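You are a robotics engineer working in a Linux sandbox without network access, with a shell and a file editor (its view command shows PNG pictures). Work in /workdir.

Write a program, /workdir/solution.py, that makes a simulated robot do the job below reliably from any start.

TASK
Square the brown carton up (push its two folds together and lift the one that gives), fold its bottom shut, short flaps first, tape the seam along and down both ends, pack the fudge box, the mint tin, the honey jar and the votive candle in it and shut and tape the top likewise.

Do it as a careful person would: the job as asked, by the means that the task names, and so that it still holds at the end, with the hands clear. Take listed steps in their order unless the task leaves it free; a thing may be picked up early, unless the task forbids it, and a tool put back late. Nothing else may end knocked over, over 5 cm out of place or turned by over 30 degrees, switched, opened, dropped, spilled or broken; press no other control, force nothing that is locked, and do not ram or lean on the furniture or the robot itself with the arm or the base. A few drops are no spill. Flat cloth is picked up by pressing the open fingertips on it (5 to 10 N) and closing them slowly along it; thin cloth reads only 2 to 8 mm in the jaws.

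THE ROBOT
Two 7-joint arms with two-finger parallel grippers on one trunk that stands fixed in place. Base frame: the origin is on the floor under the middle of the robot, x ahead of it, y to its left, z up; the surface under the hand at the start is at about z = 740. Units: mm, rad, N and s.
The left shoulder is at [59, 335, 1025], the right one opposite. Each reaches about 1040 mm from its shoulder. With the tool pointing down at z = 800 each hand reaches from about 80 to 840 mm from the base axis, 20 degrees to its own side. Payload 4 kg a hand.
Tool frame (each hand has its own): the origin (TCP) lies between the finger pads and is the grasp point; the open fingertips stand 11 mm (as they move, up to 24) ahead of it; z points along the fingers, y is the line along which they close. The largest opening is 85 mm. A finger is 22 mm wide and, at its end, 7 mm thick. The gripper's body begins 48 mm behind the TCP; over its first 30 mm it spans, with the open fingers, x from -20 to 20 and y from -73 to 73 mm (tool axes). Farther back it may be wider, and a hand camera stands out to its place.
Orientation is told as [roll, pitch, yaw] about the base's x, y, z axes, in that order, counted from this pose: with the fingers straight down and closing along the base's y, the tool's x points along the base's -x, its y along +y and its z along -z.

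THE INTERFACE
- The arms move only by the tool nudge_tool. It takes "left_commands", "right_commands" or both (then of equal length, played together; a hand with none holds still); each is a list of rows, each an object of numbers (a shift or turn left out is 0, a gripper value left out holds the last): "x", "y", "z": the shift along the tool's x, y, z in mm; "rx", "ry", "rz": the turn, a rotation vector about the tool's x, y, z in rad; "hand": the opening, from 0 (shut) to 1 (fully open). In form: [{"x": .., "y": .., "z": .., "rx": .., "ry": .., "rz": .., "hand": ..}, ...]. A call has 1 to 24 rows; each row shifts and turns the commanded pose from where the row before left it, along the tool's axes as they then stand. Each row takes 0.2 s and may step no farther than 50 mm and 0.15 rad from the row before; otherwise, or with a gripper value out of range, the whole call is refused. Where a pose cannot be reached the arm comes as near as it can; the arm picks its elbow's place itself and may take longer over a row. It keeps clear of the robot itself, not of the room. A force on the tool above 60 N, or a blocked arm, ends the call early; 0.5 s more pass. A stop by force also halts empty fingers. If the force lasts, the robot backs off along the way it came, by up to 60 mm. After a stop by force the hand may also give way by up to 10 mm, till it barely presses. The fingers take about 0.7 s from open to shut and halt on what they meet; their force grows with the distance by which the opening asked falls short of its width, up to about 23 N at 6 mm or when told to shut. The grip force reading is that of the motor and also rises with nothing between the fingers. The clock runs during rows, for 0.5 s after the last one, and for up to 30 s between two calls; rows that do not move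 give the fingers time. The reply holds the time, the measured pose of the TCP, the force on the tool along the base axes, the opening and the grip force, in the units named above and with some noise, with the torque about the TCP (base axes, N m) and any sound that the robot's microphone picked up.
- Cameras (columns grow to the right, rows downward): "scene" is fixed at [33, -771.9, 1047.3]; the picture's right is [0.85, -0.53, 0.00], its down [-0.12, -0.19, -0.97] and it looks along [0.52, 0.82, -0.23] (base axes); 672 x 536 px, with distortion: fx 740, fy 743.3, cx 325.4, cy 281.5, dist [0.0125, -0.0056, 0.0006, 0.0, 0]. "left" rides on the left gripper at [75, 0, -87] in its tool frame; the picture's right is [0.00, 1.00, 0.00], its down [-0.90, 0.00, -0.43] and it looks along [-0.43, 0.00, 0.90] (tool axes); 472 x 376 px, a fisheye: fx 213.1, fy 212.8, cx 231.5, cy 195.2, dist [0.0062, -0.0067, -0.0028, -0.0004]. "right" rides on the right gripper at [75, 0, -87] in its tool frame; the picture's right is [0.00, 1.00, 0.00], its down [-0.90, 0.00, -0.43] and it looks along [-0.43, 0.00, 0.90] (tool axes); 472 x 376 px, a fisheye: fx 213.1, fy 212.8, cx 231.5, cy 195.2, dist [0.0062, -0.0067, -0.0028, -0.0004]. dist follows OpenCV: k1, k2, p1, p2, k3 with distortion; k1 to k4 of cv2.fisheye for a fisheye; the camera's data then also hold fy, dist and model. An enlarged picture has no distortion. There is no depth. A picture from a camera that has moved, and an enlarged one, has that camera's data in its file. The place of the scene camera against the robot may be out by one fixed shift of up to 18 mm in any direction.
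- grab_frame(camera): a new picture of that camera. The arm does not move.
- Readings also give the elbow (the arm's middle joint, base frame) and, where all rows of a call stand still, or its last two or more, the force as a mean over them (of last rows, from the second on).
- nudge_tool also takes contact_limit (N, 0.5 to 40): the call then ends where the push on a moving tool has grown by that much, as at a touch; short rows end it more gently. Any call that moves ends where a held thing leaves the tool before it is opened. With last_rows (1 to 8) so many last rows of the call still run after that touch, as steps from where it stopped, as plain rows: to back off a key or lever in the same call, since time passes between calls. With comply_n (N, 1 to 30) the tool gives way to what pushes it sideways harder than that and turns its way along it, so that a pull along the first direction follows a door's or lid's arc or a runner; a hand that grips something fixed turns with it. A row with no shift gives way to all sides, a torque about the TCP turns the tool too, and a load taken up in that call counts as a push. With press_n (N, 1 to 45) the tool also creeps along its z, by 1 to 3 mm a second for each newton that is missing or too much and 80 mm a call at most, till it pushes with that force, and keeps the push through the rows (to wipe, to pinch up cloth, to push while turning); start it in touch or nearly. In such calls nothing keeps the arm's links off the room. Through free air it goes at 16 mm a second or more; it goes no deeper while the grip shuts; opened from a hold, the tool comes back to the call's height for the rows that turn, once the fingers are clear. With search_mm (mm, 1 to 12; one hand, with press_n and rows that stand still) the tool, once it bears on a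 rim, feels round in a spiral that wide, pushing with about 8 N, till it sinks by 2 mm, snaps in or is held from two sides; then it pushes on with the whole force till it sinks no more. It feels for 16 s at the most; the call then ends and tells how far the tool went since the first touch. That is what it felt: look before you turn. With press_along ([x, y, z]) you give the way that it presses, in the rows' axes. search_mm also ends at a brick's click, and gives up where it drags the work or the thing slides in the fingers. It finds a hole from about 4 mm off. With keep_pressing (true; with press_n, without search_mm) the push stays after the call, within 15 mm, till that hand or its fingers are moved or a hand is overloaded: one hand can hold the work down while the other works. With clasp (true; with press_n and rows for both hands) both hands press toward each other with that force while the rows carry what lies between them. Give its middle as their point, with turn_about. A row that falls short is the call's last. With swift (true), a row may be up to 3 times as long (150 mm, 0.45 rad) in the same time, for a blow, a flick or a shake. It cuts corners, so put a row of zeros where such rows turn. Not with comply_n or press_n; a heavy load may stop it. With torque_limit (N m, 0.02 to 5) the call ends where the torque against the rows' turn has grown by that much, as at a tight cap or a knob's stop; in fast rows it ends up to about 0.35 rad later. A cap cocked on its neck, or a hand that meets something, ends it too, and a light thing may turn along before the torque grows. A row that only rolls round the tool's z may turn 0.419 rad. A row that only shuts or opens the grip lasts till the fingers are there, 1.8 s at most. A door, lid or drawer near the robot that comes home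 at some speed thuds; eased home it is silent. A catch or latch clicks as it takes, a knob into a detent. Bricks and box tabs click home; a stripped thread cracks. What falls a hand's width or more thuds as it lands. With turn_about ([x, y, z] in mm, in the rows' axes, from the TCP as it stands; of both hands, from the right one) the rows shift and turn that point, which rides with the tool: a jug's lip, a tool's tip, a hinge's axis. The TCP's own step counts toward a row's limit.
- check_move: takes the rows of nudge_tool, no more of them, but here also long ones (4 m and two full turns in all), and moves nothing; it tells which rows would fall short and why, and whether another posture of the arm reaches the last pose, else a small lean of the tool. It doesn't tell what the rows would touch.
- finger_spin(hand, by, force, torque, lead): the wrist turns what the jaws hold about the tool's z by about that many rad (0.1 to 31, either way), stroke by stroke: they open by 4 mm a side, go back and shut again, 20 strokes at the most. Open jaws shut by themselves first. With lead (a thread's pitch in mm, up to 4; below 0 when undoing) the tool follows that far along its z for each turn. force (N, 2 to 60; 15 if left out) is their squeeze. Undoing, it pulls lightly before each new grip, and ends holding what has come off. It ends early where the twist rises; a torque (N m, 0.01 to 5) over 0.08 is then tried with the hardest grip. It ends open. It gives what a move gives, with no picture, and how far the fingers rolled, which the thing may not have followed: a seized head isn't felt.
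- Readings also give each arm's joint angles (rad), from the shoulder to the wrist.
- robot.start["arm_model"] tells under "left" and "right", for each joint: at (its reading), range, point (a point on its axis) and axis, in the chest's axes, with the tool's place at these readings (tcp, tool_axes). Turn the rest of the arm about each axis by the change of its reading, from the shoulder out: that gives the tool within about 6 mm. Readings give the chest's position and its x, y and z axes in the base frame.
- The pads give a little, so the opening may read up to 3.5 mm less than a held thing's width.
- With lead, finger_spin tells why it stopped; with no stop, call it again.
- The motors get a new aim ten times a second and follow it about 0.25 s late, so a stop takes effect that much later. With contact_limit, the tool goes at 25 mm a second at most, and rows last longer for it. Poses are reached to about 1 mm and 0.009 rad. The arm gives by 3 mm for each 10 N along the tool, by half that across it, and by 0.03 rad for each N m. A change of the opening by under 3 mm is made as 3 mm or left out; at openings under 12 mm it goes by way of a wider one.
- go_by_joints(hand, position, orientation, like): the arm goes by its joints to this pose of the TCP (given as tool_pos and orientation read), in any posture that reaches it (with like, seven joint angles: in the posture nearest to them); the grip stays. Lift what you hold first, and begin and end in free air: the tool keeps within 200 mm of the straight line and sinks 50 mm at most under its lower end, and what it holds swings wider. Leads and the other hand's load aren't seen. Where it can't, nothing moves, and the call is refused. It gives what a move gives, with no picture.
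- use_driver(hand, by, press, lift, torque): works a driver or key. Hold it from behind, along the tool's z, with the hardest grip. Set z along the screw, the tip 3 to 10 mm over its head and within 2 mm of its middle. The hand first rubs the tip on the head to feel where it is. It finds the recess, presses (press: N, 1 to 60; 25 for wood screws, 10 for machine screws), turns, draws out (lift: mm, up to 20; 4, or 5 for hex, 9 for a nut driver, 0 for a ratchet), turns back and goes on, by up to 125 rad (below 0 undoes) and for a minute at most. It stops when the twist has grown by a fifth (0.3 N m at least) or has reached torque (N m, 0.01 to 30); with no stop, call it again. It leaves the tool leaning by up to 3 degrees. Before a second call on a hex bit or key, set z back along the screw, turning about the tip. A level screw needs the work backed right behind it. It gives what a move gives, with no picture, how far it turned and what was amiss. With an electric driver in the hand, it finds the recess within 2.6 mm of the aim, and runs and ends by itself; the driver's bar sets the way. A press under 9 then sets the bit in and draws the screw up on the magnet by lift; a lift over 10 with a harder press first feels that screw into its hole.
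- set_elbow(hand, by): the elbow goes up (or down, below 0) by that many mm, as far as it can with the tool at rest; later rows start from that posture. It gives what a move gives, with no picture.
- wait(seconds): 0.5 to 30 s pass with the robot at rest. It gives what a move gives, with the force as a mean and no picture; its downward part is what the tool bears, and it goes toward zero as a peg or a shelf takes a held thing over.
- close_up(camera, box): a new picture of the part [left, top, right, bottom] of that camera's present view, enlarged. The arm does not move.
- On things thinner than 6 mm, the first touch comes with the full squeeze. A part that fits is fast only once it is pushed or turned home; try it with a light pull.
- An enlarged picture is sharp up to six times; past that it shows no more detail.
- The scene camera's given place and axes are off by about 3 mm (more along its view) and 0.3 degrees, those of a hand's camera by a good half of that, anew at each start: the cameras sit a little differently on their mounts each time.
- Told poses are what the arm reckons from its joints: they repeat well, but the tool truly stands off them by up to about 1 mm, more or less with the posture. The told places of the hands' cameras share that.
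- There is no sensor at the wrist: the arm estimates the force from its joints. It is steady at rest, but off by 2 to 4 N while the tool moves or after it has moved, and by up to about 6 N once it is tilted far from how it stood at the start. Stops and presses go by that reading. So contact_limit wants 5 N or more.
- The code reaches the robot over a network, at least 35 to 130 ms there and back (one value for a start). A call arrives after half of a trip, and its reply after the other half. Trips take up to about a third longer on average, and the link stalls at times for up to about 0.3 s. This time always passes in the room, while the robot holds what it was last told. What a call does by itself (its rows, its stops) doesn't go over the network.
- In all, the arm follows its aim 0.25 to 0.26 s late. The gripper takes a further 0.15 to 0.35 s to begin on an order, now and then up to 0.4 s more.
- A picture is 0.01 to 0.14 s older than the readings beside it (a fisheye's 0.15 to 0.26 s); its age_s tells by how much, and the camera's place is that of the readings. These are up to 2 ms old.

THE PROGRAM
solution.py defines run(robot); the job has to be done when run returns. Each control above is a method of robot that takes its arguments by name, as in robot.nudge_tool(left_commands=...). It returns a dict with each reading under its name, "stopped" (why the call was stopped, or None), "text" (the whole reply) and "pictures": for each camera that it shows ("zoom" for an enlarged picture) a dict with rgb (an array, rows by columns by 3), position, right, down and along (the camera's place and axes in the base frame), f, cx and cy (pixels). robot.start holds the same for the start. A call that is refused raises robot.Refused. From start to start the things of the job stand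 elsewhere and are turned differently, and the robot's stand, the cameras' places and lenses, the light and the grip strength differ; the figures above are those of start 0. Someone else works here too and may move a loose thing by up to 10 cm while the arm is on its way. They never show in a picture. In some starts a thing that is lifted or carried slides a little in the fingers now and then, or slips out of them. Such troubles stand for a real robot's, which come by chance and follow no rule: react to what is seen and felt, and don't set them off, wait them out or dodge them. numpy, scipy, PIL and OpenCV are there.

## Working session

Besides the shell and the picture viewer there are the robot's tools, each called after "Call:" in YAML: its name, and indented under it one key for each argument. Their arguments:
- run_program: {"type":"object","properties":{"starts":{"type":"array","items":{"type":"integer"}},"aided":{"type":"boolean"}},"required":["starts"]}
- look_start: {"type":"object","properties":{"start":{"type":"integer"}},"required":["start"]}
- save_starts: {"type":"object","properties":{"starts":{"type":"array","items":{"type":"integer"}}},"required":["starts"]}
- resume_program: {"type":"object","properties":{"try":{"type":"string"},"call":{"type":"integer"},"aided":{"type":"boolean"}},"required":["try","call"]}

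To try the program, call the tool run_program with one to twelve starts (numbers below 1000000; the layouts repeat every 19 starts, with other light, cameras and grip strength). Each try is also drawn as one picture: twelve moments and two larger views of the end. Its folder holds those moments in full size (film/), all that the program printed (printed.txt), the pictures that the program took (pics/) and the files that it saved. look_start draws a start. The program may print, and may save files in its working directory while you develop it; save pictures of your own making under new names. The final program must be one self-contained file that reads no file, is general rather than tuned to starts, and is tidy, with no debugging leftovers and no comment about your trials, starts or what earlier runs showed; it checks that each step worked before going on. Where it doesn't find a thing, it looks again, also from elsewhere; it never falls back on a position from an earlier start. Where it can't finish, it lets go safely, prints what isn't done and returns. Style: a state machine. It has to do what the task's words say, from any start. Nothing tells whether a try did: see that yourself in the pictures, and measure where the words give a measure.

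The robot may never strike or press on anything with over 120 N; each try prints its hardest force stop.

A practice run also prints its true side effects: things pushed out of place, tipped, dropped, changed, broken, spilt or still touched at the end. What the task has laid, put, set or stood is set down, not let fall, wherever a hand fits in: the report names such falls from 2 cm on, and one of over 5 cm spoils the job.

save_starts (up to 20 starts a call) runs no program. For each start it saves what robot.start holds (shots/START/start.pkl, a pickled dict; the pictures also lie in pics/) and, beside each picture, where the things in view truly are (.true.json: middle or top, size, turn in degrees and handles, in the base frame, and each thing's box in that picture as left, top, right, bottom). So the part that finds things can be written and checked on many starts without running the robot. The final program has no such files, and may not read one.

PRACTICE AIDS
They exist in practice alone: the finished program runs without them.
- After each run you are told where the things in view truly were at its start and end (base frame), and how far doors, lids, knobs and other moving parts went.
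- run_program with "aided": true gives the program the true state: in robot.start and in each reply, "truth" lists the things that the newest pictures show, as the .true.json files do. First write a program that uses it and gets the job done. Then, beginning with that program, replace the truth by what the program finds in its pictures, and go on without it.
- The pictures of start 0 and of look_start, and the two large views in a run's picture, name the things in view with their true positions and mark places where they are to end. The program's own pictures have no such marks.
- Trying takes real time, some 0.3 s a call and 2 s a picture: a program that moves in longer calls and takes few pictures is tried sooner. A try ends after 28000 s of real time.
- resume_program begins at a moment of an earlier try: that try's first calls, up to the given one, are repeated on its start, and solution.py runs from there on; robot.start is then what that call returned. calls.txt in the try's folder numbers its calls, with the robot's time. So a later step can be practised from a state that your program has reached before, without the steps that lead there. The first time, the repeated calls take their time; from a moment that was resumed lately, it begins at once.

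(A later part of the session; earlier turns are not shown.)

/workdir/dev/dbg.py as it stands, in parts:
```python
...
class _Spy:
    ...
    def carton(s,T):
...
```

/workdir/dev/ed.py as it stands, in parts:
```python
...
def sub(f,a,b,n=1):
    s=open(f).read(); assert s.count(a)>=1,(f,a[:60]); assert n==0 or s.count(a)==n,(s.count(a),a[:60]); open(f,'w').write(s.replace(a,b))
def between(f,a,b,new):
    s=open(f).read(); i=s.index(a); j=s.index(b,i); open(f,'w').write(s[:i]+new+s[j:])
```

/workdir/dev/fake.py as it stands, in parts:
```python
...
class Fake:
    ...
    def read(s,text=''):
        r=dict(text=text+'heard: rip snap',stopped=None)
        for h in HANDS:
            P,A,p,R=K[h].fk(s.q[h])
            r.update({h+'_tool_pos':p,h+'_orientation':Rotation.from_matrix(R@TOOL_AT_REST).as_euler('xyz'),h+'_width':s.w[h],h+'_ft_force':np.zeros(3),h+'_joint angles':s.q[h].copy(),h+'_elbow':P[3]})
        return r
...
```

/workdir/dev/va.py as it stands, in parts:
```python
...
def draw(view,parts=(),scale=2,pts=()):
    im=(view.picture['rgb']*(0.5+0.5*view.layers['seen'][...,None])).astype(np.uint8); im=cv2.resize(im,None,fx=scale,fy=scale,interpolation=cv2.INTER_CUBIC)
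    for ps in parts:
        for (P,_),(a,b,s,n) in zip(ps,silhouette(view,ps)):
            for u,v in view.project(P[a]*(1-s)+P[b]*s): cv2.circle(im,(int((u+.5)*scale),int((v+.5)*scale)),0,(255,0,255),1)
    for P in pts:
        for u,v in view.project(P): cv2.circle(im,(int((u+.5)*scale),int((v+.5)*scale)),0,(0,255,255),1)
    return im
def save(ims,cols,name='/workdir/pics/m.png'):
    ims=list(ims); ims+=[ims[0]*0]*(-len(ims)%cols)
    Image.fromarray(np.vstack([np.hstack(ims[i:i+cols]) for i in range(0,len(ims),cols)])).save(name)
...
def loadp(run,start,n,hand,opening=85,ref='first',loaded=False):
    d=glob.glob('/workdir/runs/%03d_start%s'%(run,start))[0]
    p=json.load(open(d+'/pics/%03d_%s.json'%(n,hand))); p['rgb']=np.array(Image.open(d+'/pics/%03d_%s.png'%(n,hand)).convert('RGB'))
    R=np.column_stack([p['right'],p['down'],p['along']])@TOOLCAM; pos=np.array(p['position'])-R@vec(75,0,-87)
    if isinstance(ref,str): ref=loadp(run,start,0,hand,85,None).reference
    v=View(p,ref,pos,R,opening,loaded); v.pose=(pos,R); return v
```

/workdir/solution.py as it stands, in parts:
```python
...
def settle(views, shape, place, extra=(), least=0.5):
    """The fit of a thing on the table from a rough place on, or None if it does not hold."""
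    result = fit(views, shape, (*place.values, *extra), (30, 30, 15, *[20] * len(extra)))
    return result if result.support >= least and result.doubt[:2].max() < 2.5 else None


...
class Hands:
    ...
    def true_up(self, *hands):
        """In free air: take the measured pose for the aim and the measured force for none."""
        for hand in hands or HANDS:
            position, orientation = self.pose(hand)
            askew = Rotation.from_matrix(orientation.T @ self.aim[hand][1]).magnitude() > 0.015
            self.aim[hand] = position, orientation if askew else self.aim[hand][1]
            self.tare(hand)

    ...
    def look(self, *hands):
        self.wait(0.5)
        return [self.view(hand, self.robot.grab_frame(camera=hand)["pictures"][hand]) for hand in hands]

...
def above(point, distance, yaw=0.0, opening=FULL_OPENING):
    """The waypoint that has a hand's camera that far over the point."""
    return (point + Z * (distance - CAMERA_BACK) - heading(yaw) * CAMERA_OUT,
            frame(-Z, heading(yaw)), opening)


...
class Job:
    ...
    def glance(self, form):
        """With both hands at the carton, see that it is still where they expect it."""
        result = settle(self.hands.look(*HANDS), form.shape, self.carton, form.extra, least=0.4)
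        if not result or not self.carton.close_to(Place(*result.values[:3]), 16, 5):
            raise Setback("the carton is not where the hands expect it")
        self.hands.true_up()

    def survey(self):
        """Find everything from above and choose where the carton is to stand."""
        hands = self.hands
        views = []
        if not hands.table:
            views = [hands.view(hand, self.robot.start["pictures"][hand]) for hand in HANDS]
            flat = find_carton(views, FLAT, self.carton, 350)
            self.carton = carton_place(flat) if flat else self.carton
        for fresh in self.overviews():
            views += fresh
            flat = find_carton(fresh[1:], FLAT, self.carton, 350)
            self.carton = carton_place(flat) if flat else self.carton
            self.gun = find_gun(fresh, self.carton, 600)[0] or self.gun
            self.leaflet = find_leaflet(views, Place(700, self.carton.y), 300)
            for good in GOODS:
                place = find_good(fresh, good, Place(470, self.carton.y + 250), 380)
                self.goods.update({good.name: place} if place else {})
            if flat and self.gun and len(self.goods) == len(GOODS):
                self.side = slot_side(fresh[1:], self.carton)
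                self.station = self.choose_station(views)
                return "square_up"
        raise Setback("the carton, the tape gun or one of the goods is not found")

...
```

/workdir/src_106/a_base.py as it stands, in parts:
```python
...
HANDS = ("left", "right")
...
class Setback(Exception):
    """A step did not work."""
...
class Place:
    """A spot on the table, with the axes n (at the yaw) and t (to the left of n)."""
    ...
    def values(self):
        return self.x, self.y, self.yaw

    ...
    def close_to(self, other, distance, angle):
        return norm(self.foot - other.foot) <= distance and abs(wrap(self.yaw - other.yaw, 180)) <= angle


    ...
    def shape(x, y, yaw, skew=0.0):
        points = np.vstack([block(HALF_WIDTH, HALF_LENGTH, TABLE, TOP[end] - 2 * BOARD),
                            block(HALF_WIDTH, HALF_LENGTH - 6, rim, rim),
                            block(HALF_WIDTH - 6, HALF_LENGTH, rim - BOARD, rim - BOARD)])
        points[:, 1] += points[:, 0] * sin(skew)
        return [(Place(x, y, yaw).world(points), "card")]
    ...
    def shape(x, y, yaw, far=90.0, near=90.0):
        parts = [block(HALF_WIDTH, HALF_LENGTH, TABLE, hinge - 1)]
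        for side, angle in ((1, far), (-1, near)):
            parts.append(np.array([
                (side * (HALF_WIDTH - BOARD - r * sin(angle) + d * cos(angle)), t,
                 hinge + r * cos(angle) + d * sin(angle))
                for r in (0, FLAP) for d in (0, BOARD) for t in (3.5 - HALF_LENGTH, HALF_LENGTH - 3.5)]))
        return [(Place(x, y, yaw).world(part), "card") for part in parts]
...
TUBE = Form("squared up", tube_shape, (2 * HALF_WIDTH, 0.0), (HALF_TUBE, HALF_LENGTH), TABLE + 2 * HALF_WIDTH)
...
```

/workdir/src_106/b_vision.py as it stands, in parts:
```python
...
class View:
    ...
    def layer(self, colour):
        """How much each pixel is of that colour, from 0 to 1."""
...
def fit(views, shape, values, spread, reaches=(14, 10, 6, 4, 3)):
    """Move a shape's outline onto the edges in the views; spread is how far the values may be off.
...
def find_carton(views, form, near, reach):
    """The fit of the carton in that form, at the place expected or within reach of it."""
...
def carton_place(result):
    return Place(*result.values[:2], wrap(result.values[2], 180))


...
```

View /workdir/pics/m.png

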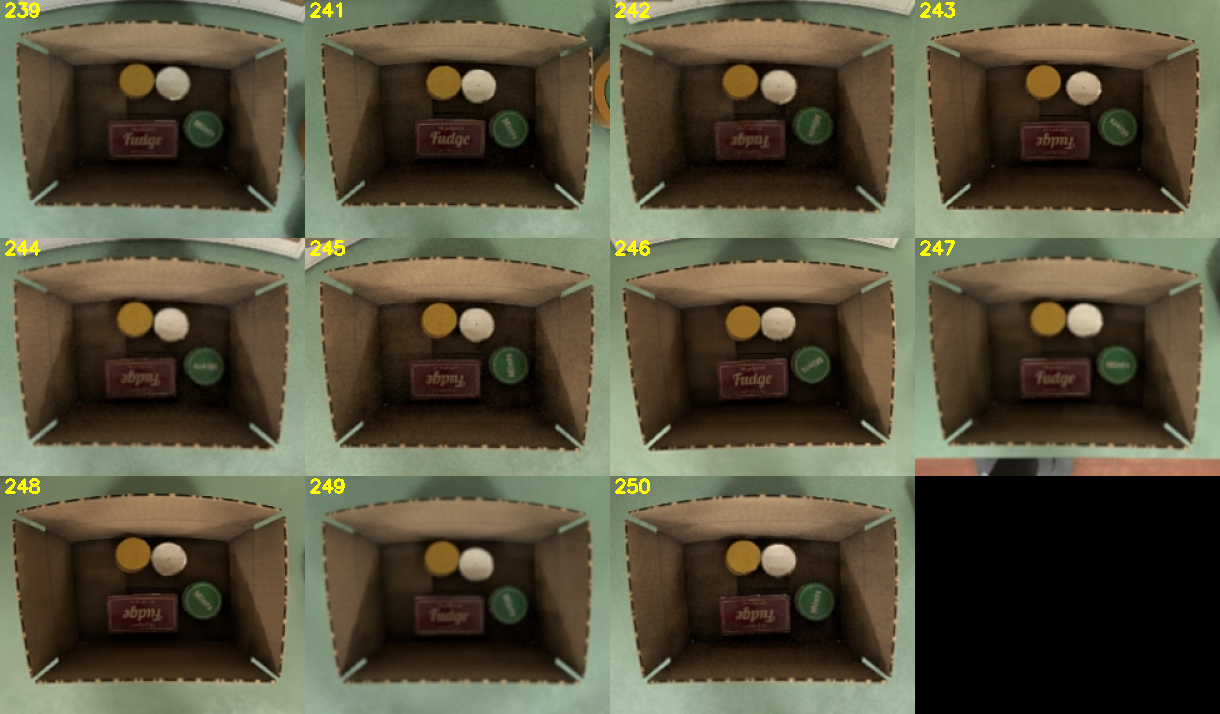

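View /workdir/pics/m2.png

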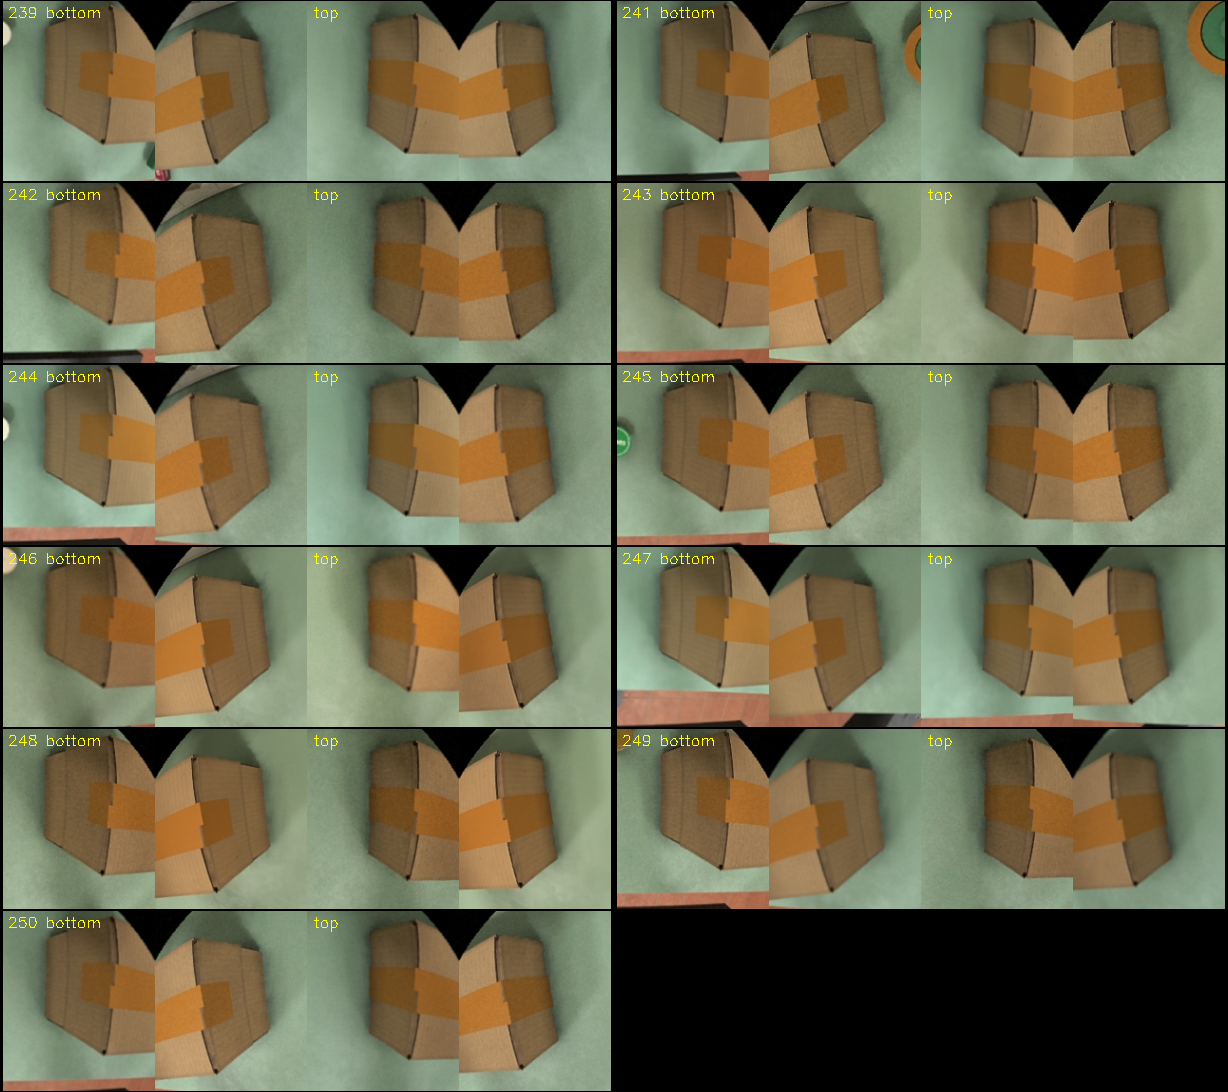

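```bash
cd /workdir; sed -n 1,212p src/b_vision.py; sed -n 125,188p src/d_job.py; grep -n "def squeeze" -A22 src/d_job.py; grep -n "def true_up" -A16 src/c_motion.py;  grep -n "def look" -A16 src/c_motion.py
```

```text
# ---------------------------------------------------------------- vision

def colour_ratios(rgb):
    logs = np.log(cv2.GaussianBlur(np.asarray(rgb, np.float32) + 2, (0, 0), 0.7))
    return np.dstack([logs[..., 0] - logs[..., 1], logs[..., 1] - logs[..., 2], logs[..., 1]])


class View:
    """A picture of a hand's fisheye camera, without what the hand and its load hide.

    Its colours are taken against a reference, the table's colour in that camera.
    """

    def __init__(self, picture, reference, position, axes, opening, loaded=False):
        self.picture = picture
        self.eye = np.array(picture["position"], float)
        self.axes = np.column_stack([picture["right"], picture["down"], picture["along"]])
        self.ratios = colour_ratios(picture["rgb"])
        rows, columns = np.indices(self.ratios.shape[:2])
        seen = (np.hypot(columns - picture["cx"], rows - picture["cy"]) < 1.07 * picture["f"])
        seen = seen.astype(np.uint8)
        half, end = opening / 2, finger_length(opening)
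        for s in (1, -1):
            for points in (slab((-13, 13), (s * (half - 2), s * (half + 11)), (end + 2, end - 40)),
                           np.vstack([slab((-16, 18), (s * (half - 2), s * (half + 26)), (end - 36,)),
                                      slab((-22, 22), (0, s * 80), (-70,))])):
                self.hide(seen, position + points @ axes.T)
        self.hide(seen, position + slab((-22, 22), (-45, 45), (-45, -80)) @ axes.T)
        if loaded:
            self.hide(seen, position + slab((-50, 50), (-half - 3, half + 3), (-15, 35)) @ axes.T)
        self.layers = {"rgb": np.asarray(picture["rgb"], np.float32), "seen": seen.astype(np.float32)}
        self.reference = self.table_colour() if reference is None else reference
        self.ratios -= self.reference
        self.layers["yellow"] = self.ratios[..., 1].copy()

    def table_colour(self):
        """The colour of the table top, which is greener than most of what lies on it."""
        grid = level_grid((450, -100), 200, 550, TABLE, 10)
        colours = colour_ratios(self.sample("rgb", grid))[self.sample("seen", grid) > 0.99]
        if len(colours) < 500:
            raise Setback("the table is not in view")
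        tint = np.median(colours[colours[:, 0] < np.median(colours[:, 0]), :2], axis=0)
        alike = np.linalg.norm(self.ratios[..., :2] - tint, axis=-1) < 0.1
        return np.median(self.ratios[alike & (self.layers["seen"] > 0)], axis=0)

    def hide(self, seen, points):
        cv2.fillConvexPoly(seen, cv2.convexHull(np.round(self.project(points)).astype(np.int32)), 0)

    def project(self, points):
        p, (k1, k2, k3, k4) = self.picture, self.picture["dist"][:4]
        local = (points - self.eye) @ self.axes
        radius = np.hypot(local[..., 0], local[..., 1]) + 1e-9
        angle = np.minimum(np.arctan2(radius, local[..., 2]), 1.5)
        a2 = angle * angle
        scale = angle * (1 + a2 * (k1 + a2 * (k2 + a2 * (k3 + a2 * k4)))) / radius
        return np.stack([p["cx"] + p["f"] * local[..., 0] * scale,
                         p["cy"] + p["fy"] * local[..., 1] * scale], axis=-1)

    def pixel_size(self, points):
        return np.linalg.norm(points - self.eye, axis=1) / self.picture["f"]

    def layer(self, colour):
        """How much each pixel is of that colour, from 0 to 1."""
        if colour.startswith("not "):
            return 1 - self.layer(colour[4:])
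        if colour not in self.layers:
            start, end, radius, (darkest, brightest) = COLOURS[colour]
            offset, stretch = self.ratios[..., :2] - start, np.subtract(end, start)
            share = np.clip(offset @ stretch / (stretch @ stretch), 0, 1)
            distance = np.linalg.norm(offset - share[..., None] * stretch, axis=-1)
            light = np.minimum(self.ratios[..., 2] - darkest, brightest - self.ratios[..., 2])
            like = np.minimum(0.5 + 1.5 * (1 - distance / radius), 0.5 + 2.5 * light)
            self.layers[colour] = np.clip(like, 0, 1).astype(np.float32)
        return self.layers[colour]

    def sample(self, colour, points):
        """The layer at a two-dimensional array of points."""
        pixels = self.project(points).astype(np.float32)
        return cv2.remap(self.layer(colour), pixels[..., 0], pixels[..., 1], cv2.INTER_LINEAR)

    def share(self, colour, points):
        """How much of what is seen of the points has that colour."""
        seen = self.sample("seen", points[None])
        return float((self.sample(colour, points[None]) * seen).sum() / max(seen.sum(), 0.5 * len(points)))


def level_grid(centre, half_x, half_y, z, step):
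    xs, ys = (np.arange(-(half // step), half // step + 1) * step for half in (half_x, half_y))
    return vec(centre[0], centre[1], z) + xs[:, None, None] * X + ys[None, :, None] * Y


def outline_bands(half_n, half_t, inner, gap, outer):
    """A pattern: bands inside and outside a rectangle, or a circle where half_t is None."""
    def bands(n, t):
        depth = np.hypot(n, t) - half_n if half_t is None else np.maximum(abs(n) - half_n, abs(t) - half_t)
        return (depth < 0) & (depth > -inner), (depth > gap) & (depth < gap + outer)
    return bands, math.hypot(half_n, half_t or 0) + 1.5 * (gap + outer)


def search(views, pattern, colours, z, near, reach, yaws=(0,), step=3.0, known=None):
    """Where at height z, off the known things, the pattern's two areas best show the two colours.

    Gives the score, the place and the view.
    """
    bands, size = pattern
    grid = level_grid(near, reach + size, reach + size, z, step)
    allowed = np.abs(grid[..., :2] - near[:2]).max(axis=-1) <= reach
    if known:
        allowed[allowed] = known.distance(grid[allowed]) > 12
    window = level_grid((0, 0), size, size, 0, step)
    seen = [view.sample("seen", grid) for view in views]
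    maps = [[view.sample(colour, grid) * mask for colour in colours] for view, mask in zip(views, seen)]
    best = (0.0, None, None)
    for yaw in yaws:
        kernels = [(band / band.sum()).astype(np.float32)
                   for band in bands(window @ heading(yaw), window @ heading(yaw + 90))]
        for view, mask, layers in zip(views, seen, maps):
            score = allowed.astype(np.float32)
            for kernel, layer in zip(kernels, layers):
                score *= cv2.filter2D(layer, -1, kernel) / (0.15 + 0.85 * np.maximum(
                    cv2.filter2D(mask, -1, kernel), 0.5))
            cell = np.unravel_index(score.argmax(), score.shape)
            if score[cell] > best[0]:
                best = (float(score[cell]), Place(*grid[cell][:2], yaw), view)
    return best


def silhouette(view, parts, spacing=3.0):
    """For each part, its uncovered outline: corner pairs, shares between them and normals."""
    cones = []
    for points, _ in parts:
        rays = points - view.eye
        local = rays @ frame(rays.mean(axis=0), view.axes[:, 0])
        first = cv2.convexHull((1000 * local[:, :2] / local[:, 2:]).astype(np.float32),
                               returnPoints=False).ravel()
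        second = np.roll(first, -1)
        normals = unit(np.cross(rays[first], rays[second]))
        cones.append((first, second, normals * -np.sign(normals @ rays.mean(axis=0))[:, None]))
    outlines = []
    for (points, _), (first, second, normals) in zip(parts, cones):
        lengths = np.linalg.norm(points[second] - points[first], axis=1)
        ends = np.cumsum(lengths)
        along = np.arange(spacing / 2, ends[-1], spacing)
        edge = np.searchsorted(ends, along)
        share = (1 - (ends[edge] - along) / lengths[edge])[:, None]
        beyond = points[first[edge]] * (1 - share) + points[second[edge]] * share + 4 * normals[edge]
        bare = np.all([((beyond - view.eye) @ cone[2].T).max(axis=1) > 0 for cone in cones], axis=0)
        outlines.append((first[edge][bare], second[edge][bare], share[bare], normals[edge][bare]))
    return outlines


def edge_offsets(view, colour, points, normals, reach):
    """How far along each normal the colour ends, how clearly, and whether that is in view."""
    step = view.pixel_size(points).mean() / 2
    count, width = int(reach / step) + 3, 6
    offsets = np.arange(-count - width, count + width + 1) * step
    lines = points[:, None] + normals[:, None] * offsets[None, :, None]
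    kernel = np.r_[np.ones(width), 0, -np.ones(width)][None].astype(np.float32) / width
    seen = cv2.erode(view.sample("seen", lines), np.ones((1, 2 * width + 1), np.uint8)) > 0.99
    drop = cv2.filter2D(view.sample(colour, lines), -1, kernel) * seen
    peak = (drop * (1 - 0.3 * np.abs(offsets) / offsets[-1]))[:, width:-width].argmax(axis=1) + width
    rows, window = np.arange(len(peak)), np.arange(-4, width + 1)
    blend = view.sample("rgb", lines)[rows[:, None], peak[:, None] + window]
    blend = blend - blend[:, -1:]
    inside = (blend * blend[:, :1]).sum(axis=2) / ((blend[:, :1] ** 2).sum(axis=2) + 1e-6)
    edge = offsets[peak] + (window[0] - 0.5 + np.clip(inside, 0, 1).sum(axis=1)) * step
    return edge, drop[rows, peak], seen[:, count + width]


Fit = namedtuple("Fit", "values support doubt")
SWELL = 0.5
LEAST_SUPPORT = 0.62
WIDE_REACHES = (25, 18, 12, 8, 5, 4, 3)


def fit(views, shape, values, spread, reaches=(14, 10, 6, 4, 3)):
    """Move a shape's outline onto the edges in the views; spread is how far the values may be off.

    Blur makes an outline swell or shrink all round, which is one more unknown. The support is
    the share of the visible outline that found its edge; the doubt tells for each value how
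    loosely the edges fix it.
    """
    start = np.array(values, float)
    values, prior = start.copy(), np.diag(1 / np.array([*spread, SWELL]) ** 2)
    for reach in reaches:
        parts = shape(*values)
        nudged = [shape(*(values + 0.1 * row)) for row in np.eye(len(values))]
        slopes, errors, found = [np.empty((0, len(prior)))], [[]], [np.empty(0, bool)]
        for view in views:
            for k, (first, second, share, normals) in enumerate(silhouette(view, parts)):
                if not (len(first) and parts[k][1]):
                    continue
                points, *moved = (p[k][0][first] * (1 - share) + p[k][0][second] * share
                                  for p in (parts, *nudged))
                error, height, seen = edge_offsets(view, parts[k][1], points, normals, reach)
                columns = [((m - points) * normals).sum(axis=1) / 0.1 for m in moved]
                slopes.append(np.column_stack([*columns, view.pixel_size(points)])[seen])
                errors.append(error[seen])
                found.append(height[seen] > 0.35)
        slopes, errors, found = np.vstack(slopes), np.hstack(errors), np.hstack(found)
        if found.sum() < 12:
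            return Fit(values, 0.0, np.array(spread, float))
        change = np.zeros(len(prior))
        for scale in (reach, reach / 2, reach / 3):
            weight = found / (1 + ((errors - slopes @ change) / scale) ** 2) / 4
            information = slopes.T @ (slopes * weight[:, None]) + prior
            change = np.linalg.solve(information, slopes.T @ (weight * errors) + prior @ [*(start - values), 0])
        values = values + change[:-1]
    support = float(np.mean(found & (np.abs(errors - slopes @ change) < 3)))
    return Fit(values, support, np.sqrt(np.diag(np.linalg.inv(information)))[:-1])


            if pose is aside and not hands.astray(hand):
                return

    def look_down(self, point, distance):
        """A picture from over the point, with the left hand parked."""
        hands = self.hands
        poses = {"left": [self.parked("left")], "right": [hands.eased("right", above(point, distance))]}
        hands.go(**poses)
        for hand in filter(hands.astray, HANDS):
            self.untwist(hand)
            hands.go(**poses)
        views = hands.look("right")
        hands.true_up()
        return views

    def overviews(self):
        """Pairs of pictures of the whole table, from one place after another."""
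        hands = self.hands
        middle = vec(np.clip(self.carton.x, 380, 520), np.clip(self.carton.y, -330, -60), TABLE)
        for x, y in ((20, 0), (-70, -60), (80, 60), (-120, -330), (100, -300)):
            hands.both([[hands.eased(hand, above(middle + vec(x, y + offset, 0), 470))
                         for hand, offset in zip(HANDS, (380, -40))]])
            yield hands.look(*HANDS)

    def locate(self, form):
        """Find the carton in that form from above; gives the fit's further values."""
        for distance, shift in ((210, 0 * X), (300, -40 * X), (330, 50 * X - 60 * Y)):
            before = self.carton
            top = before.at(0, 0, form.level) + shift + (form.half_sizes[0] - HALF_WIDTH) * X
            result = find_carton(self.look_down(top, distance), form, before, 170)
            if result:
                self.carton = carton_place(result)
                if norm(self.carton.foot - before.foot) < 60:
                    return result.values[3:]
        raise Setback(f"the carton is not seen {form.name}")

    def see_carton(self, hand, form):
        """Find the carton with one hand alone, which may be loaded; gives the picture."""
        pose = above(self.carton.at(0, 0, form.level), 210)[:2]
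        self.hands.go(**{hand: [self.hands.eased(hand, pose)]}, step=40)
        views = self.hands.look(hand)
        result = find_carton(views, form, self.carton, 170)
        if not result:
            raise Setback(f"the carton is not seen {form.name}")
        self.carton = carton_place(result)
        return views[0]

    def at_station(self):
        return self.carton.close_to(self.station, 40, 12)

    def locate_at_station(self, form):
        """Find the standing carton, and carry it back if it has been pushed off its station."""
        self.locate(form)
        if not self.at_station():
            self.carry(form, TABLE + 90, 42)
            self.locate(form)

    def glance(self, form):
        """With both hands at the carton, see that it is still where they expect it."""
        result = settle(self.hands.look(*HANDS), form.shape, self.carton, form.extra, least=0.4)
        if not result or not self.carton.close_to(Place(*result.values[:3]), 16, 5):
            raise Setback("the carton is not where the hands expect it")
        self.hands.true_up()

323:    def squeeze(self, pair_at):
324-        """Close the clasp on the carton's end walls and check that it bears."""
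325-        self.hands.true_up()
326-        self.hands.both([pair_at(4), pair_at(-6)], step=9)
327-        self.check_squeeze()
328-
329-    def carry(self, form, height, slant):
330-        """Lift the carton between both hands, clasped at that height, and set it down at its station."""
331-        hands, start, over = self.hands, self.carton, form.level + 100 - height
332-
333-        def pitched(pitch, gap, share=0.0, lift=0.0):
334-            place = start.towards(self.station, share)
335-            return clasp(place.at(0, 0, height + lift), place.t, gap, turn(place.t, pitch) @ place.n, slant)
336-
337-        def cost(pitch):
338-            pairs = [pitched(pitch, gap, share) for gap in (25, -6) for share in (0, 1)]
339-            return hands.strain(pairs) + hands.strain([pitched(pitch, 45, 0, over)]) / 2 + abs(pitch) / 4
340-        pair_at = partial(pitched, min(range(-30, 31, 5), key=cost))
341-        hands.both([pair_at(45, 0, over), pair_at(25)])
342-        self.glance(form)
343-        self.squeeze(pair_at)
344-        hands.both([pair_at(-6, share, 65) for share in (0, 0.5, 1)] + [pair_at(-6, 1, 10)], step=20, spin=3.5)
345-        hands.both([pair_at(-6, 1, -2), pair_at(8, 1, -1)], step=6)
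88:    def true_up(self, *hands):
89-        """In free air: take the measured pose for the aim and the measured force for none."""
90-        for hand in hands or HANDS:
91-            position, orientation = self.pose(hand)
92-            askew = Rotation.from_matrix(orientation.T @ self.aim[hand][1]).magnitude() > 0.015
93-            self.aim[hand] = position, orientation if askew else self.aim[hand][1]
94-            self.tare(hand)
95-
96-    def wait(self, seconds):
97-        self.take(self.robot.wait(seconds=seconds))
98-
99-    def take(self, reading):
100-        self.reading = reading
101-        self.sounds += re.findall(r"heard: ([^\n]*)", reading["text"])
102-
103-    def heard(self, sound):
104-        return any(sound in line for line in self.sounds)
111:    def look(self, *hands):
112-        self.wait(0.5)
113-        return [self.view(hand, self.robot.grab_frame(camera=hand)["pictures"][hand]) for hand in hands]
114-
115-    def grip(self, hand, opening):
116-        self.go(**{hand: [(*self.aim[hand], opening)]})
117-        self.wait(0.5)
118-
119-    def joints(self, hand):
120-        return np.array(self.reading[hand + "_joint angles"], float)
121-
122-    def astray(self, hand):
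123-        """Whether an arm with its fingers down is far from its usual posture."""
124-        return np.any(np.abs(self.joints(hand) - USUAL_POSTURE) > POSTURE_SLACK)
125-
126-    def go_by_joints(self, hand, position, orientation):
127-        """Bring the hand to a pose in free air, with the arm in its usual posture."""
```

```bash
cd /workdir/dev; cat > d240.py <<'E'
exec(open('va.py').read())
top=loadp(106,240,28,'right',85)
r=find_carton([top],TUBE,Place(537,-215,0),170); print('top',r)
P=carton_place(r)
ims=[draw(top,[TUBE.shape(*r.values)],1)]
for a,b in ((32,33),(52,53),(73,74)):
    vs=[loadp(106,240,a,'left',0),loadp(106,240,b,'right',0)]
    f=fit(vs,TUBE.shape,(*P.values,*TUBE.extra),(30,30,15,*[20]*len(TUBE.extra))); print(a,f)
    for v in vs: print('   ',fit([v],TUBE.shape,(*P.values,*TUBE.extra),(30,30,15,*[20]*len(TUBE.extra))))
    if a==32:
        ims+=[draw(v,[TUBE.shape(*f.values)],1) for v in vs]
        ims+=[(np.dstack([top.layer('card')]*3)*255).astype(np.uint8)]+[(np.dstack([v.layer('card')*(0.3+0.7*v.layers['seen'])]*3)*255).astype(np.uint8) for v in vs]
save(ims,3)
E
python3 d240.py; grep -n "^TUBE\|^COLOURS" -A12 ../src/a_base.py | cut -c1-140; grep -n "def tube_shape" -A14 ../src/*.py; grep -n "glance" ../src/*.py; grep -n "def check_squeeze" -A12 ../src/d_job.py
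```

```text
top Fit(values=array([ 536.8 , -217.24,    0.41,  147.15,    0.  ]), support=0.7655677655677655, doubt=array([ 0.33,  0.23,  0.18,  1.37, 20.  ]))
32 Fit(values=array([ 537.14, -195.32,    0.5 ,  168.57,   -5.47]), support=0.6435483870967742, doubt=array([0.33, 1.27, 0.18, 0.33, 0.44]))
    Fit(values=array([ 539.43, -221.91,    0.41,  159.91,    2.3 ]), support=0.9616613418530351, doubt=array([0.44, 2.09, 0.21, 0.85, 0.75]))
    Fit(values=array([ 533.59, -210.95,    0.41,  155.58,    1.4 ]), support=0.7684887459807074, doubt=array([0.4 , 1.89, 0.22, 0.86, 0.66]))
52 Fit(values=array([ 537.02, -194.39,    0.56,  168.68,   -5.8 ]), support=0.646774193548387, doubt=array([0.33, 1.3 , 0.18, 0.33, 0.45]))
    Fit(values=array([ 539.55, -221.16,    0.33,  160.21,    2.05]), support=0.9711538461538461, doubt=array([0.44, 2.06, 0.2 , 0.84, 0.74]))
    Fit(values=array([ 533.5 , -210.73,    0.37,  155.22,    1.31]), support=0.7548387096774194, doubt=array([0.4 , 1.84, 0.22, 0.87, 0.64]))
73 Fit(values=array([ 536.92, -196.65,    0.48,  168.54,   -5.04]), support=0.6413570274636511, doubt=array([0.33, 1.42, 0.18, 0.35, 0.5 ]))
    Fit(values=array([ 539.37, -221.21,    0.29,  160.3 ,    2.03]), support=0.9777777777777777, doubt=array([0.43, 2.03, 0.2 , 0.82, 0.73]))
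    Fit(values=array([ 533.82, -210.92,    0.45,  155.44,    1.4 ]), support=0.7734627831715211, doubt=array([0.41, 1.9 , 0.22, 0.87, 0.67]))
74:COLOURS = {
75-    "table": ((0.0, 0.0), (0.02, 0.02), 0.10, (-1.6, 1.0)),
76-    "card": ((0.36, 0.12), (0.54, 0.55), 0.14, (-2.0, 1.0)),
77-    "tape": ((0.54, 0.58), (0.64, 0.90), 0.20, (-1.6, 1.0)),
78-    "handle": ((-0.28, 0.15), (-0.42, 0.24), 0.16, (-1.6, 0.3)),
79-    "rubber": ((0.15, -0.20), (0.20, -0.05), 0.25, (-4.0, -0.8)),
80-    "paper": ((0.16, -0.16), (0.22, -0.07), 0.12, (-0.4, 1.0)),
81-    "fudge box": ((0.45, -0.10), (1.30, -0.18), 0.18, (-2.0, 0.5)),
82-    "mint tin": ((-0.25, 0.27), (-1.20, 0.58), 0.22, (-1.4, 0.6)),
83-    "bare tin": ((0.11, -0.22), (0.20, -0.05), 0.14, (-0.5, 1.0)),
84-    "honey jar": ((0.36, 0.65), (0.44, 1.00), 0.20, (-1.4, 0.6)),
85-    "honey": ((0.62, 0.90), (0.85, 1.40), 0.22, (-0.9, 0.6)),
86-    "votive candle": ((0.17, -0.14), (0.23, -0.03), 0.12, (-0.1, 1.0)),
--
269:TUBE = Form("squared up", tube_shape, (2 * HALF_WIDTH, 0.0), (HALF_TUBE, HALF_LENGTH), TABLE + 2 * HALF_WIDTH)
270-
271-
272-def open_form(end):
273-    return Form("open", open_shape(end), (0.0,), (HALF_WIDTH, HALF_LENGTH), TOP[end] + FLAP - BOARD)
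274-
275-
276-def roof_form(end, angle):
277-    return Form("folded", roof_shape(end), (angle, angle), (HALF_WIDTH, HALF_LENGTH), TOP[end])
278-
279-
280-def good_shape(good):
281-    if good.length:
../src/a_base.py:224:def tube_shape(x, y, yaw, height, skew):
../src/a_base.py-225-    """The squared carton on its side; the place is that of its upper face."""
../src/a_base.py-226-    points = block(HALF_TUBE, HALF_LENGTH, TABLE, TABLE + height)
../src/a_base.py-227-    points[:, 1] += (TABLE + height - points[:, 2]) * sin(skew)
../src/a_base.py-228-    return [(Place(x, y, yaw).world(points), "card")]
../src/a_base.py-229-
../src/a_base.py-230-
../src/a_base.py-231-def open_shape(end):
../src/a_base.py-232-    """The standing carton with all four upper flaps up."""
../src/a_base.py-233-    rim = TOP[end] + FLAP - BOARD
../src/a_base.py-234-
../src/a_base.py-235-    def shape(x, y, yaw, skew=0.0):
../src/a_base.py-236-        points = np.vstack([block(HALF_WIDTH, HALF_LENGTH, TABLE, TOP[end] - 2 * BOARD),
../src/a_base.py-237-                            block(HALF_WIDTH, HALF_LENGTH - 6, rim, rim),
../src/a_base.py-238-                            block(HALF_WIDTH - 6, HALF_LENGTH, rim - BOARD, rim - BOARD)])
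../src/d_job.py:182:    def glance(self, form):
../src/d_job.py:302:        self.glance(FLAT)
../src/d_job.py:342:        self.glance(form)
../src/d_job.py:369:        self.glance(TUBE)
../src/d_job.py:389:        self.glance(roof_form("bottom", 90.0))
../src/d_job.py:427:        self.glance(open_form(self.end))
../src/d_job.py:451:        self.glance(roof_form(self.end, 0.0))
318:    def check_squeeze(self):
319-        pushes = [SIDE[hand] * self.hands.force(hand) @ self.carton.t for hand in HANDS]
320-        if min(pushes) < 1 or sum(pushes) < 7:
321-            raise Setback("the hands do not feel the carton between them")
322-
323-    def squeeze(self, pair_at):
324-        """Close the clasp on the carton's end walls and check that it bears."""
325-        self.hands.true_up()
326-        self.hands.both([pair_at(4), pair_at(-6)], step=9)
327-        self.check_squeeze()
328-
329-    def carry(self, form, height, slant):
330-        """Lift the carton between both hands, clasped at that height, and set it down at its station."""
```

View /workdir/pics/m.png

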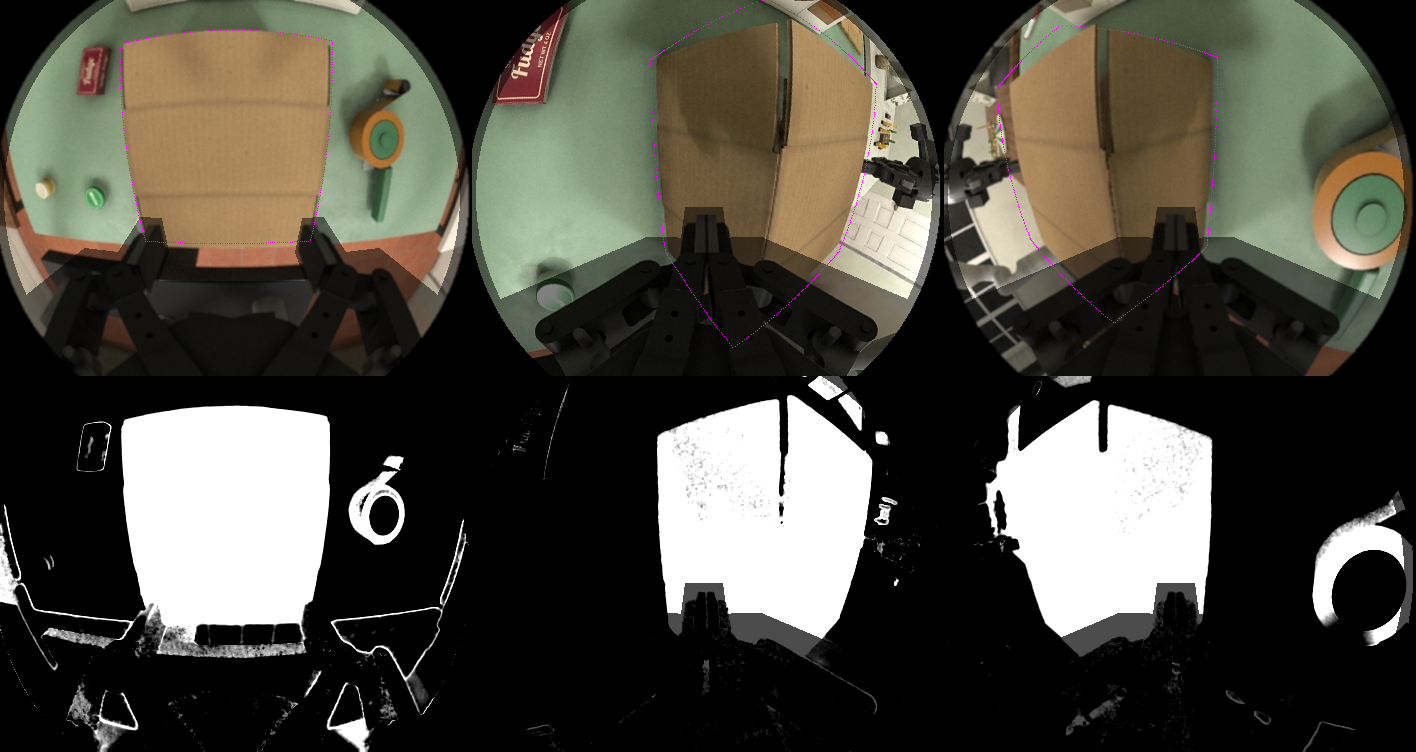

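```bash
cd /workdir; sed -n 1,112p src/d_job.py; sed -n 290,317p src/d_job.py; sed -n 405,470p src/d_job.py; grep -n "def close_to" -A4 src/a_base.py; cat dev/ed.py
```

```text
# ---------------------------------------------------------------- the job

STEPS = ("square the carton up", "fold the bottom shut", "tape the bottom", "turn the carton over",
         *("pack the " + good.name for good in GOODS), "fold the top shut", "tape the top")
SAFE_LEVEL = TABLE + 330.0
CARRY_LIFT = 200.0
LEAST_ROOM = 6.0
MOST_ROLLING_DRAG = 9.0
DRAG = 80.0
MOST_SETBACKS = 8
MOST_GRASPS_INSIDE = 6
GUN = "tape gun"


class Job:
    """The state machine: each state is a method that returns the name of the next one.

    After a setback the hands let go, and the job goes on with the state named in resume.
    """

    def __init__(self, robot):
        self.robot, self.hands = robot, Hands(robot)
        self.end = "bottom"
        self.done, self.resume = [], None
        self.carton = Place(450, -150)
        self.station = self.leaflet = self.lifted_from = None
        self.gun = self.gun_home = self.gun_hang = None
        self.gun_rest, self.gun_hold = "flat", MIDDLE_HOLD
        self.goods, self.missed, self.fallen_in = {}, [], []
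        self.side = 1

    def run(self):
        state, setbacks = "survey", Counter()
        while state:
            self.resume = state
            try:
                state = getattr(self, state)()
            except (Setback, self.robot.Refused) as setback:
                print(f"{state} ({self.end}): {setback}")
                setbacks[state, len(self.done)] += 1
                going_on = self.let_go(setback) and setbacks[state, len(self.done)] <= MOST_SETBACKS
                state = self.resume if going_on else None
        missing = [step for step in STEPS if step not in self.done]
        missing += [f"set the {name} down (it fell into the carton)" for name in self.fallen_in]
        print("Not done: " + ", ".join(missing) if missing else "The carton is packed and taped.")

    def tick(self, step):
        if step not in self.done:
            self.done.append(step)

    def let_go(self, cause):
        """Lay down what the hands hold and take them clear of everything; False if that fails."""
        hands = self.hands
        try:
            hands.wait(0.5)
            first, second = HANDS[::-1] if hands.load["right"] == GUN else HANDS
            with suppress(Setback):
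                self.rise(first)
            self.rise(second)
            self.rise(first)
            for hand, load in hands.load.items():
                if load == GUN:
                    self.return_gun()
                elif load:
                    self.set_down(hand, self.lifted_from)
            for hand in filter(hands.astray, HANDS if isinstance(cause, OutOfReach) else ()):
                self.untwist(hand)
        except (Setback, self.robot.Refused) as setback:
            print(f"letting go: {setback}")
            return isinstance(setback, Slip) and self.let_go(setback)
        return True

    def rise(self, hand):
        """Take a hand off the carton's side, or off what its fingers are round, and up."""
        hands = self.hands
        position, axes = hands.aim[hand] = hands.pose(hand)
        outside = self.carton.local(position)[:2]
        outside -= np.clip(outside, (-HALF_WIDTH, -HALF_LENGTH), (HALF_WIDTH, HALF_LENGTH))
        if hands.load[hand] == GUN:
            position = position + 25 * self.carton.t * np.sign(outside[1]) * (position[2] < SAFE_LEVEL - 100)
        elif hands.opening(hand) < 8 and norm(outside) > 1 and position[2] < TOP[self.end] + FLAP:
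            position = position + 20 * unit(outside[0] * self.carton.n + outside[1] * self.carton.t)
        height = lack(position[2], TOP[self.end] + FLAP + (190 if hands.load[hand] == GUN else 70))
        try:
            hands.go(**{hand: [(position, axes), (position + Z * height, axes)]}, step=30)
        except OutOfReach:
            hands.go(**{hand: [hands.eased(hand, (position + Z * height, plumb(axes)))]}, step=30)

    # ------------------------------------------------------------ looking

    def surroundings(self, without=None):
        """The convex parts of what stands about the carton."""
        parts = [(block(2000, 2000, 0, TABLE - 30), "table")]
        parts += leaflet_shape(*self.leaflet.values) if self.leaflet else []
        if GUN not in (without, self.hands.load["right"]):
            parts += gun_shape(self.gun_rest)(*self.gun.values)
        for good in GOODS:
            if good.name in self.goods and good != without:
                parts += good_shape(good)(*self.goods[good.name].values)
        return parts

    def all_but(self, thing):
        """The obstacles about a thing: the standing carton and all else."""
        return Obstacles(self.surroundings(thing) + open_shape(self.end)(*self.carton.values))

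    def parked(self, hand):
        y = float(np.clip(self.carton.y + SIDE[hand] * 360, -620, 620))
        return vec(380, y, SAFE_LEVEL), frame(-Z, X), FULL_OPENING

    def aside(self, hand):
        """Where a hand is well away from the carton."""
        return vec(330, SIDE[hand] * 560, SAFE_LEVEL + 30), frame(-Z, X), FULL_OPENING
        """Push the folds together, lift the one that gives and bend the carton past square."""
        hands, fold, self.resume = self.hands, FLAT_HALF_LENGTH, "survey"
        for _ in range(4):
            stance = self.choose_stance()
            hands.both([self.beside_folds(stance, 90)])
            result = settle(hands.look(*HANDS), flat_shape, self.carton, least=0.4)
            if not result:
                raise Setback("the flat carton is not where it was")
            before, self.carton = self.carton, carton_place(result)
            if self.carton.close_to(before, 12, 4):
                break
        hands.both([self.beside_folds(stance, z) for z in (70, 18)], step=25)
        self.glance(FLAT)
        self.resume = "reassess"
        hands.both([self.fold_fingers(stance, (fold + gap, z), (-fold - gap, 1)) for gap, z in
                    ((7, 1.5), (-4, 1.5), (-8, 16.5), (-14, 16.5))], step=5)
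        self.check_squeeze()
        for rows, step in ((LIFTING, 8), (OPENING, 13)):
            hands.both([self.bending_fingers(stance, Bend(*row)) for row in rows], step=step)
        hands.wait(3)
        hands.both([self.bending_fingers(stance, Bend(*row)) for row in EASING], step=18)
        lifter, backer = HANDS[::self.side]
        along = self.carton.t * self.side
        hands.go(**{lifter: [hands.shifted(lifter, along * v + Z * z) for v, z in ((10, 0), (25, 30), (50, 240))],
                    backer: [hands.shifted(backer, -along * v + Z * z) for v, z in ((10, 0), (20, 30), (40, 130))]})
        self.carton = Place(*self.carton.at(0, 7 * self.side, 0)[:2], self.carton.yaw)
        return "stand_up"

    # ------------------------------------------------------------ folding

    def flap_finger(self, hinge, inward, axes, angle, radius, clear):
        """The waypoint with a shut finger's edge on the outside of a flap that stands at the angle."""
        point = (hinge + radius * (Z * cos(angle) + inward * sin(angle))
                 + (BOARD + clear) * (Z * sin(angle) - inward * cos(angle)))
        return tip_at(point + axes[:, 0] * 10 * np.clip((80 - angle) / 12, -1, 1), axes)

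    def fold_short(self):
        """Bend both short flaps far inwards, so that they spring back no higher than level."""
        hands = self.hands
        self.locate_at_station(open_form(self.end))
        carton = self.carton

        def finger(side, angle, clear):
            hinge = carton.at(0, side * (HALF_LENGTH - BOARD), TOP[self.end] - 2 * BOARD)
            down = -Z - side * carton.t * 0.2 * min(1, angle / 60)
            return self.flap_finger(hinge, -side * carton.t, frame(down, side * carton.t), angle, 52, clear)

        def pair_at(angle, clear=0.0, lift=0.0):
            return [raised(finger(side, angle, clear), lift) for side in (1, -1)]
        hands.both([pair_at(0, 40, 70)])
        self.glance(open_form(self.end))
        hands.both([pair_at(0, 10)])
        hands.both([pair_at(angle) for angle in np.linspace(0, 156, 14)], step=14)
        hands.wait(8)
        push = max(norm(hands.force(hand)) for hand in HANDS)
        hands.both([pair_at(angle) for angle in (140, 120, 105, 90, 70)] + [pair_at(70, 0, 130)])
        if push > 24:
            raise Setback("a short flap has met something")
        return "fold_long"

    def fold_long(self):
        """Fold both long flaps down over the short ones; they spring back to a roof."""
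        hands = self.hands
        self.locate_at_station(roof_form(self.end, 0.0))
        carton = self.carton

        def finger(side, angle, clear):
            hinge = carton.at(side * (HALF_WIDTH - BOARD), side * 16, TOP[self.end] - BOARD)
            down = turn(carton.t, side * 10 * min(1, angle / 45)) @ turn(carton.n, -side * 30) @ -Z
            return self.flap_finger(hinge, -side * carton.n, frame(down, side * carton.n), angle, 56, clear)

        def pair_at(angle, clear=0.0, lift=0.0):
            return [raised(finger(side, angle, clear), lift + BOARD * sin(angle)) for side in (1, -1)]
        hands.both([pair_at(0, 25, 70)])
        self.glance(roof_form(self.end, 0.0))
        hands.both([pair_at(0, 10)])
        if not hands.both([pair_at(angle) for angle in np.linspace(0, 97, 10)], step=12, touch=30):
            self.resume = "fold_short"
            raise Setback("a long flap has met a short one")
        hands.wait(4)
        hands.both([pair_at(angle) for angle in (80, 65, 50, 35)] + [pair_at(35, 20, 90)])
        if min(self.locate(roof_form(self.end, 50.0))) < 35:
            raise Setback("a long flap has not stayed folded")
        self.tick(f"fold the {self.end} shut")
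        return "spot_gun"

    # ------------------------------------------------------------ taping

    def gun_grasp(self, swing=0.0, lift=0.0):
        """The pose that holds the gun's handle, lifted about the roller by the angle of swing."""
        gun, point = self.gun, self.gun_hold.point
        n, t, z = rested(point, self.gun_rest)
        grip = gun.at(n, t, max(z + 7, TABLE + 30) + lift)
        return grip + (150 - point[0]) * (gun.n * (1 - cos(swing)) + Z * sin(swing)), frame(-Z, -gun.n)
199:    def close_to(self, other, distance, angle):
200-        return norm(self.foot - other.foot) <= distance and abs(wrap(self.yaw - other.yaw, 180)) <= angle
201-
202-
203-# ---------------------------------------------------------------- shapes
import re
A,B,C,D=('/workdir/src/%s.py'%n for n in('a_base','b_vision','c_motion','d_job'))
def sub(f,a,b,n=1):
    s=open(f).read(); assert s.count(a)>=1,(f,a[:60]); assert n==0 or s.count(a)==n,(s.count(a),a[:60]); open(f,'w').write(s.replace(a,b))
def between(f,a,b,new):
    s=open(f).read(); i=s.index(a); j=s.index(b,i); open(f,'w').write(s[:i]+new+s[j:])
```

```bash
cd /workdir/dev; cat > e107.py <<'E'
from ed import *
between(D,'    def glance(self, form):','    def survey(self):','''    def glance(self, form):
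        """With both hands at the carton, see that it is still where they expect it.

        A fit from so close can go astray, so a doubted place is trusted once it is found again from above.
        """
        confirmed = self.doubted and self.doubted.close_to(self.carton, 6, 2)
        result = settle(self.hands.look(*HANDS), form.shape, self.carton, form.extra, least=0.4)
        seen = result and self.carton.close_to(Place(*result.values[:3]), 16, 5)
        self.doubted = None if seen or confirmed else self.carton
        if self.doubted:
            raise Setback("the carton is not where the hands expect it")
        self.hands.true_up()

''')
sub(D,'self.station = self.leaflet = self.lifted_from = None','self.station = self.doubted = self.leaflet = self.lifted_from = None')
E
python3 e107.py; grep -n "^class Place" -A14 ../src/a_base.py; python3 b.py final; cd ..; diff solution.py dev/final_106.py; awk 'length>120' solution.py; python3 -m py_compile solution.py && cp solution.py dev/final_107.py && cp -r src src_107
```

```text
175:class Place:
176-    """A spot on the table, with the axes n (at the yaw) and t (to the left of n)."""
177-
178-    def __init__(self, x, y, yaw=0.0):
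179-        self.x, self.y, self.yaw = float(x), float(y), float(yaw)
180-        self.n, self.t = heading(yaw), heading(yaw + 90)
181-        self.foot = vec(x, y, 0)
182-
183-    @property
184-    def values(self):
185-        return self.x, self.y, self.yaw
186-
187-    def at(self, n, t, z):
188-        return self.foot + self.n * n + self.t * t + Z * z
189-
1017c1017
<         self.station = self.doubted = self.leaflet = self.lifted_from = None
---
>         self.station = self.leaflet = self.lifted_from = None
1174,1178c1174
<         """With both hands at the carton, see that it is still where they expect it.
< 
<         A fit from so close can go astray, so a doubted place is trusted once it is found again from above.
<         """
<         confirmed = self.doubted and self.doubted.close_to(self.carton, 6, 2)
---
>         """With both hands at the carton, see that it is still where they expect it."""
1180,1182c1176
<         seen = result and self.carton.close_to(Place(*result.values[:3]), 16, 5)
<         self.doubted = None if seen or confirmed else self.carton
<         if self.doubted:
---
>         if not result or not self.carton.close_to(Place(*result.values[:3]), 16, 5):
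```

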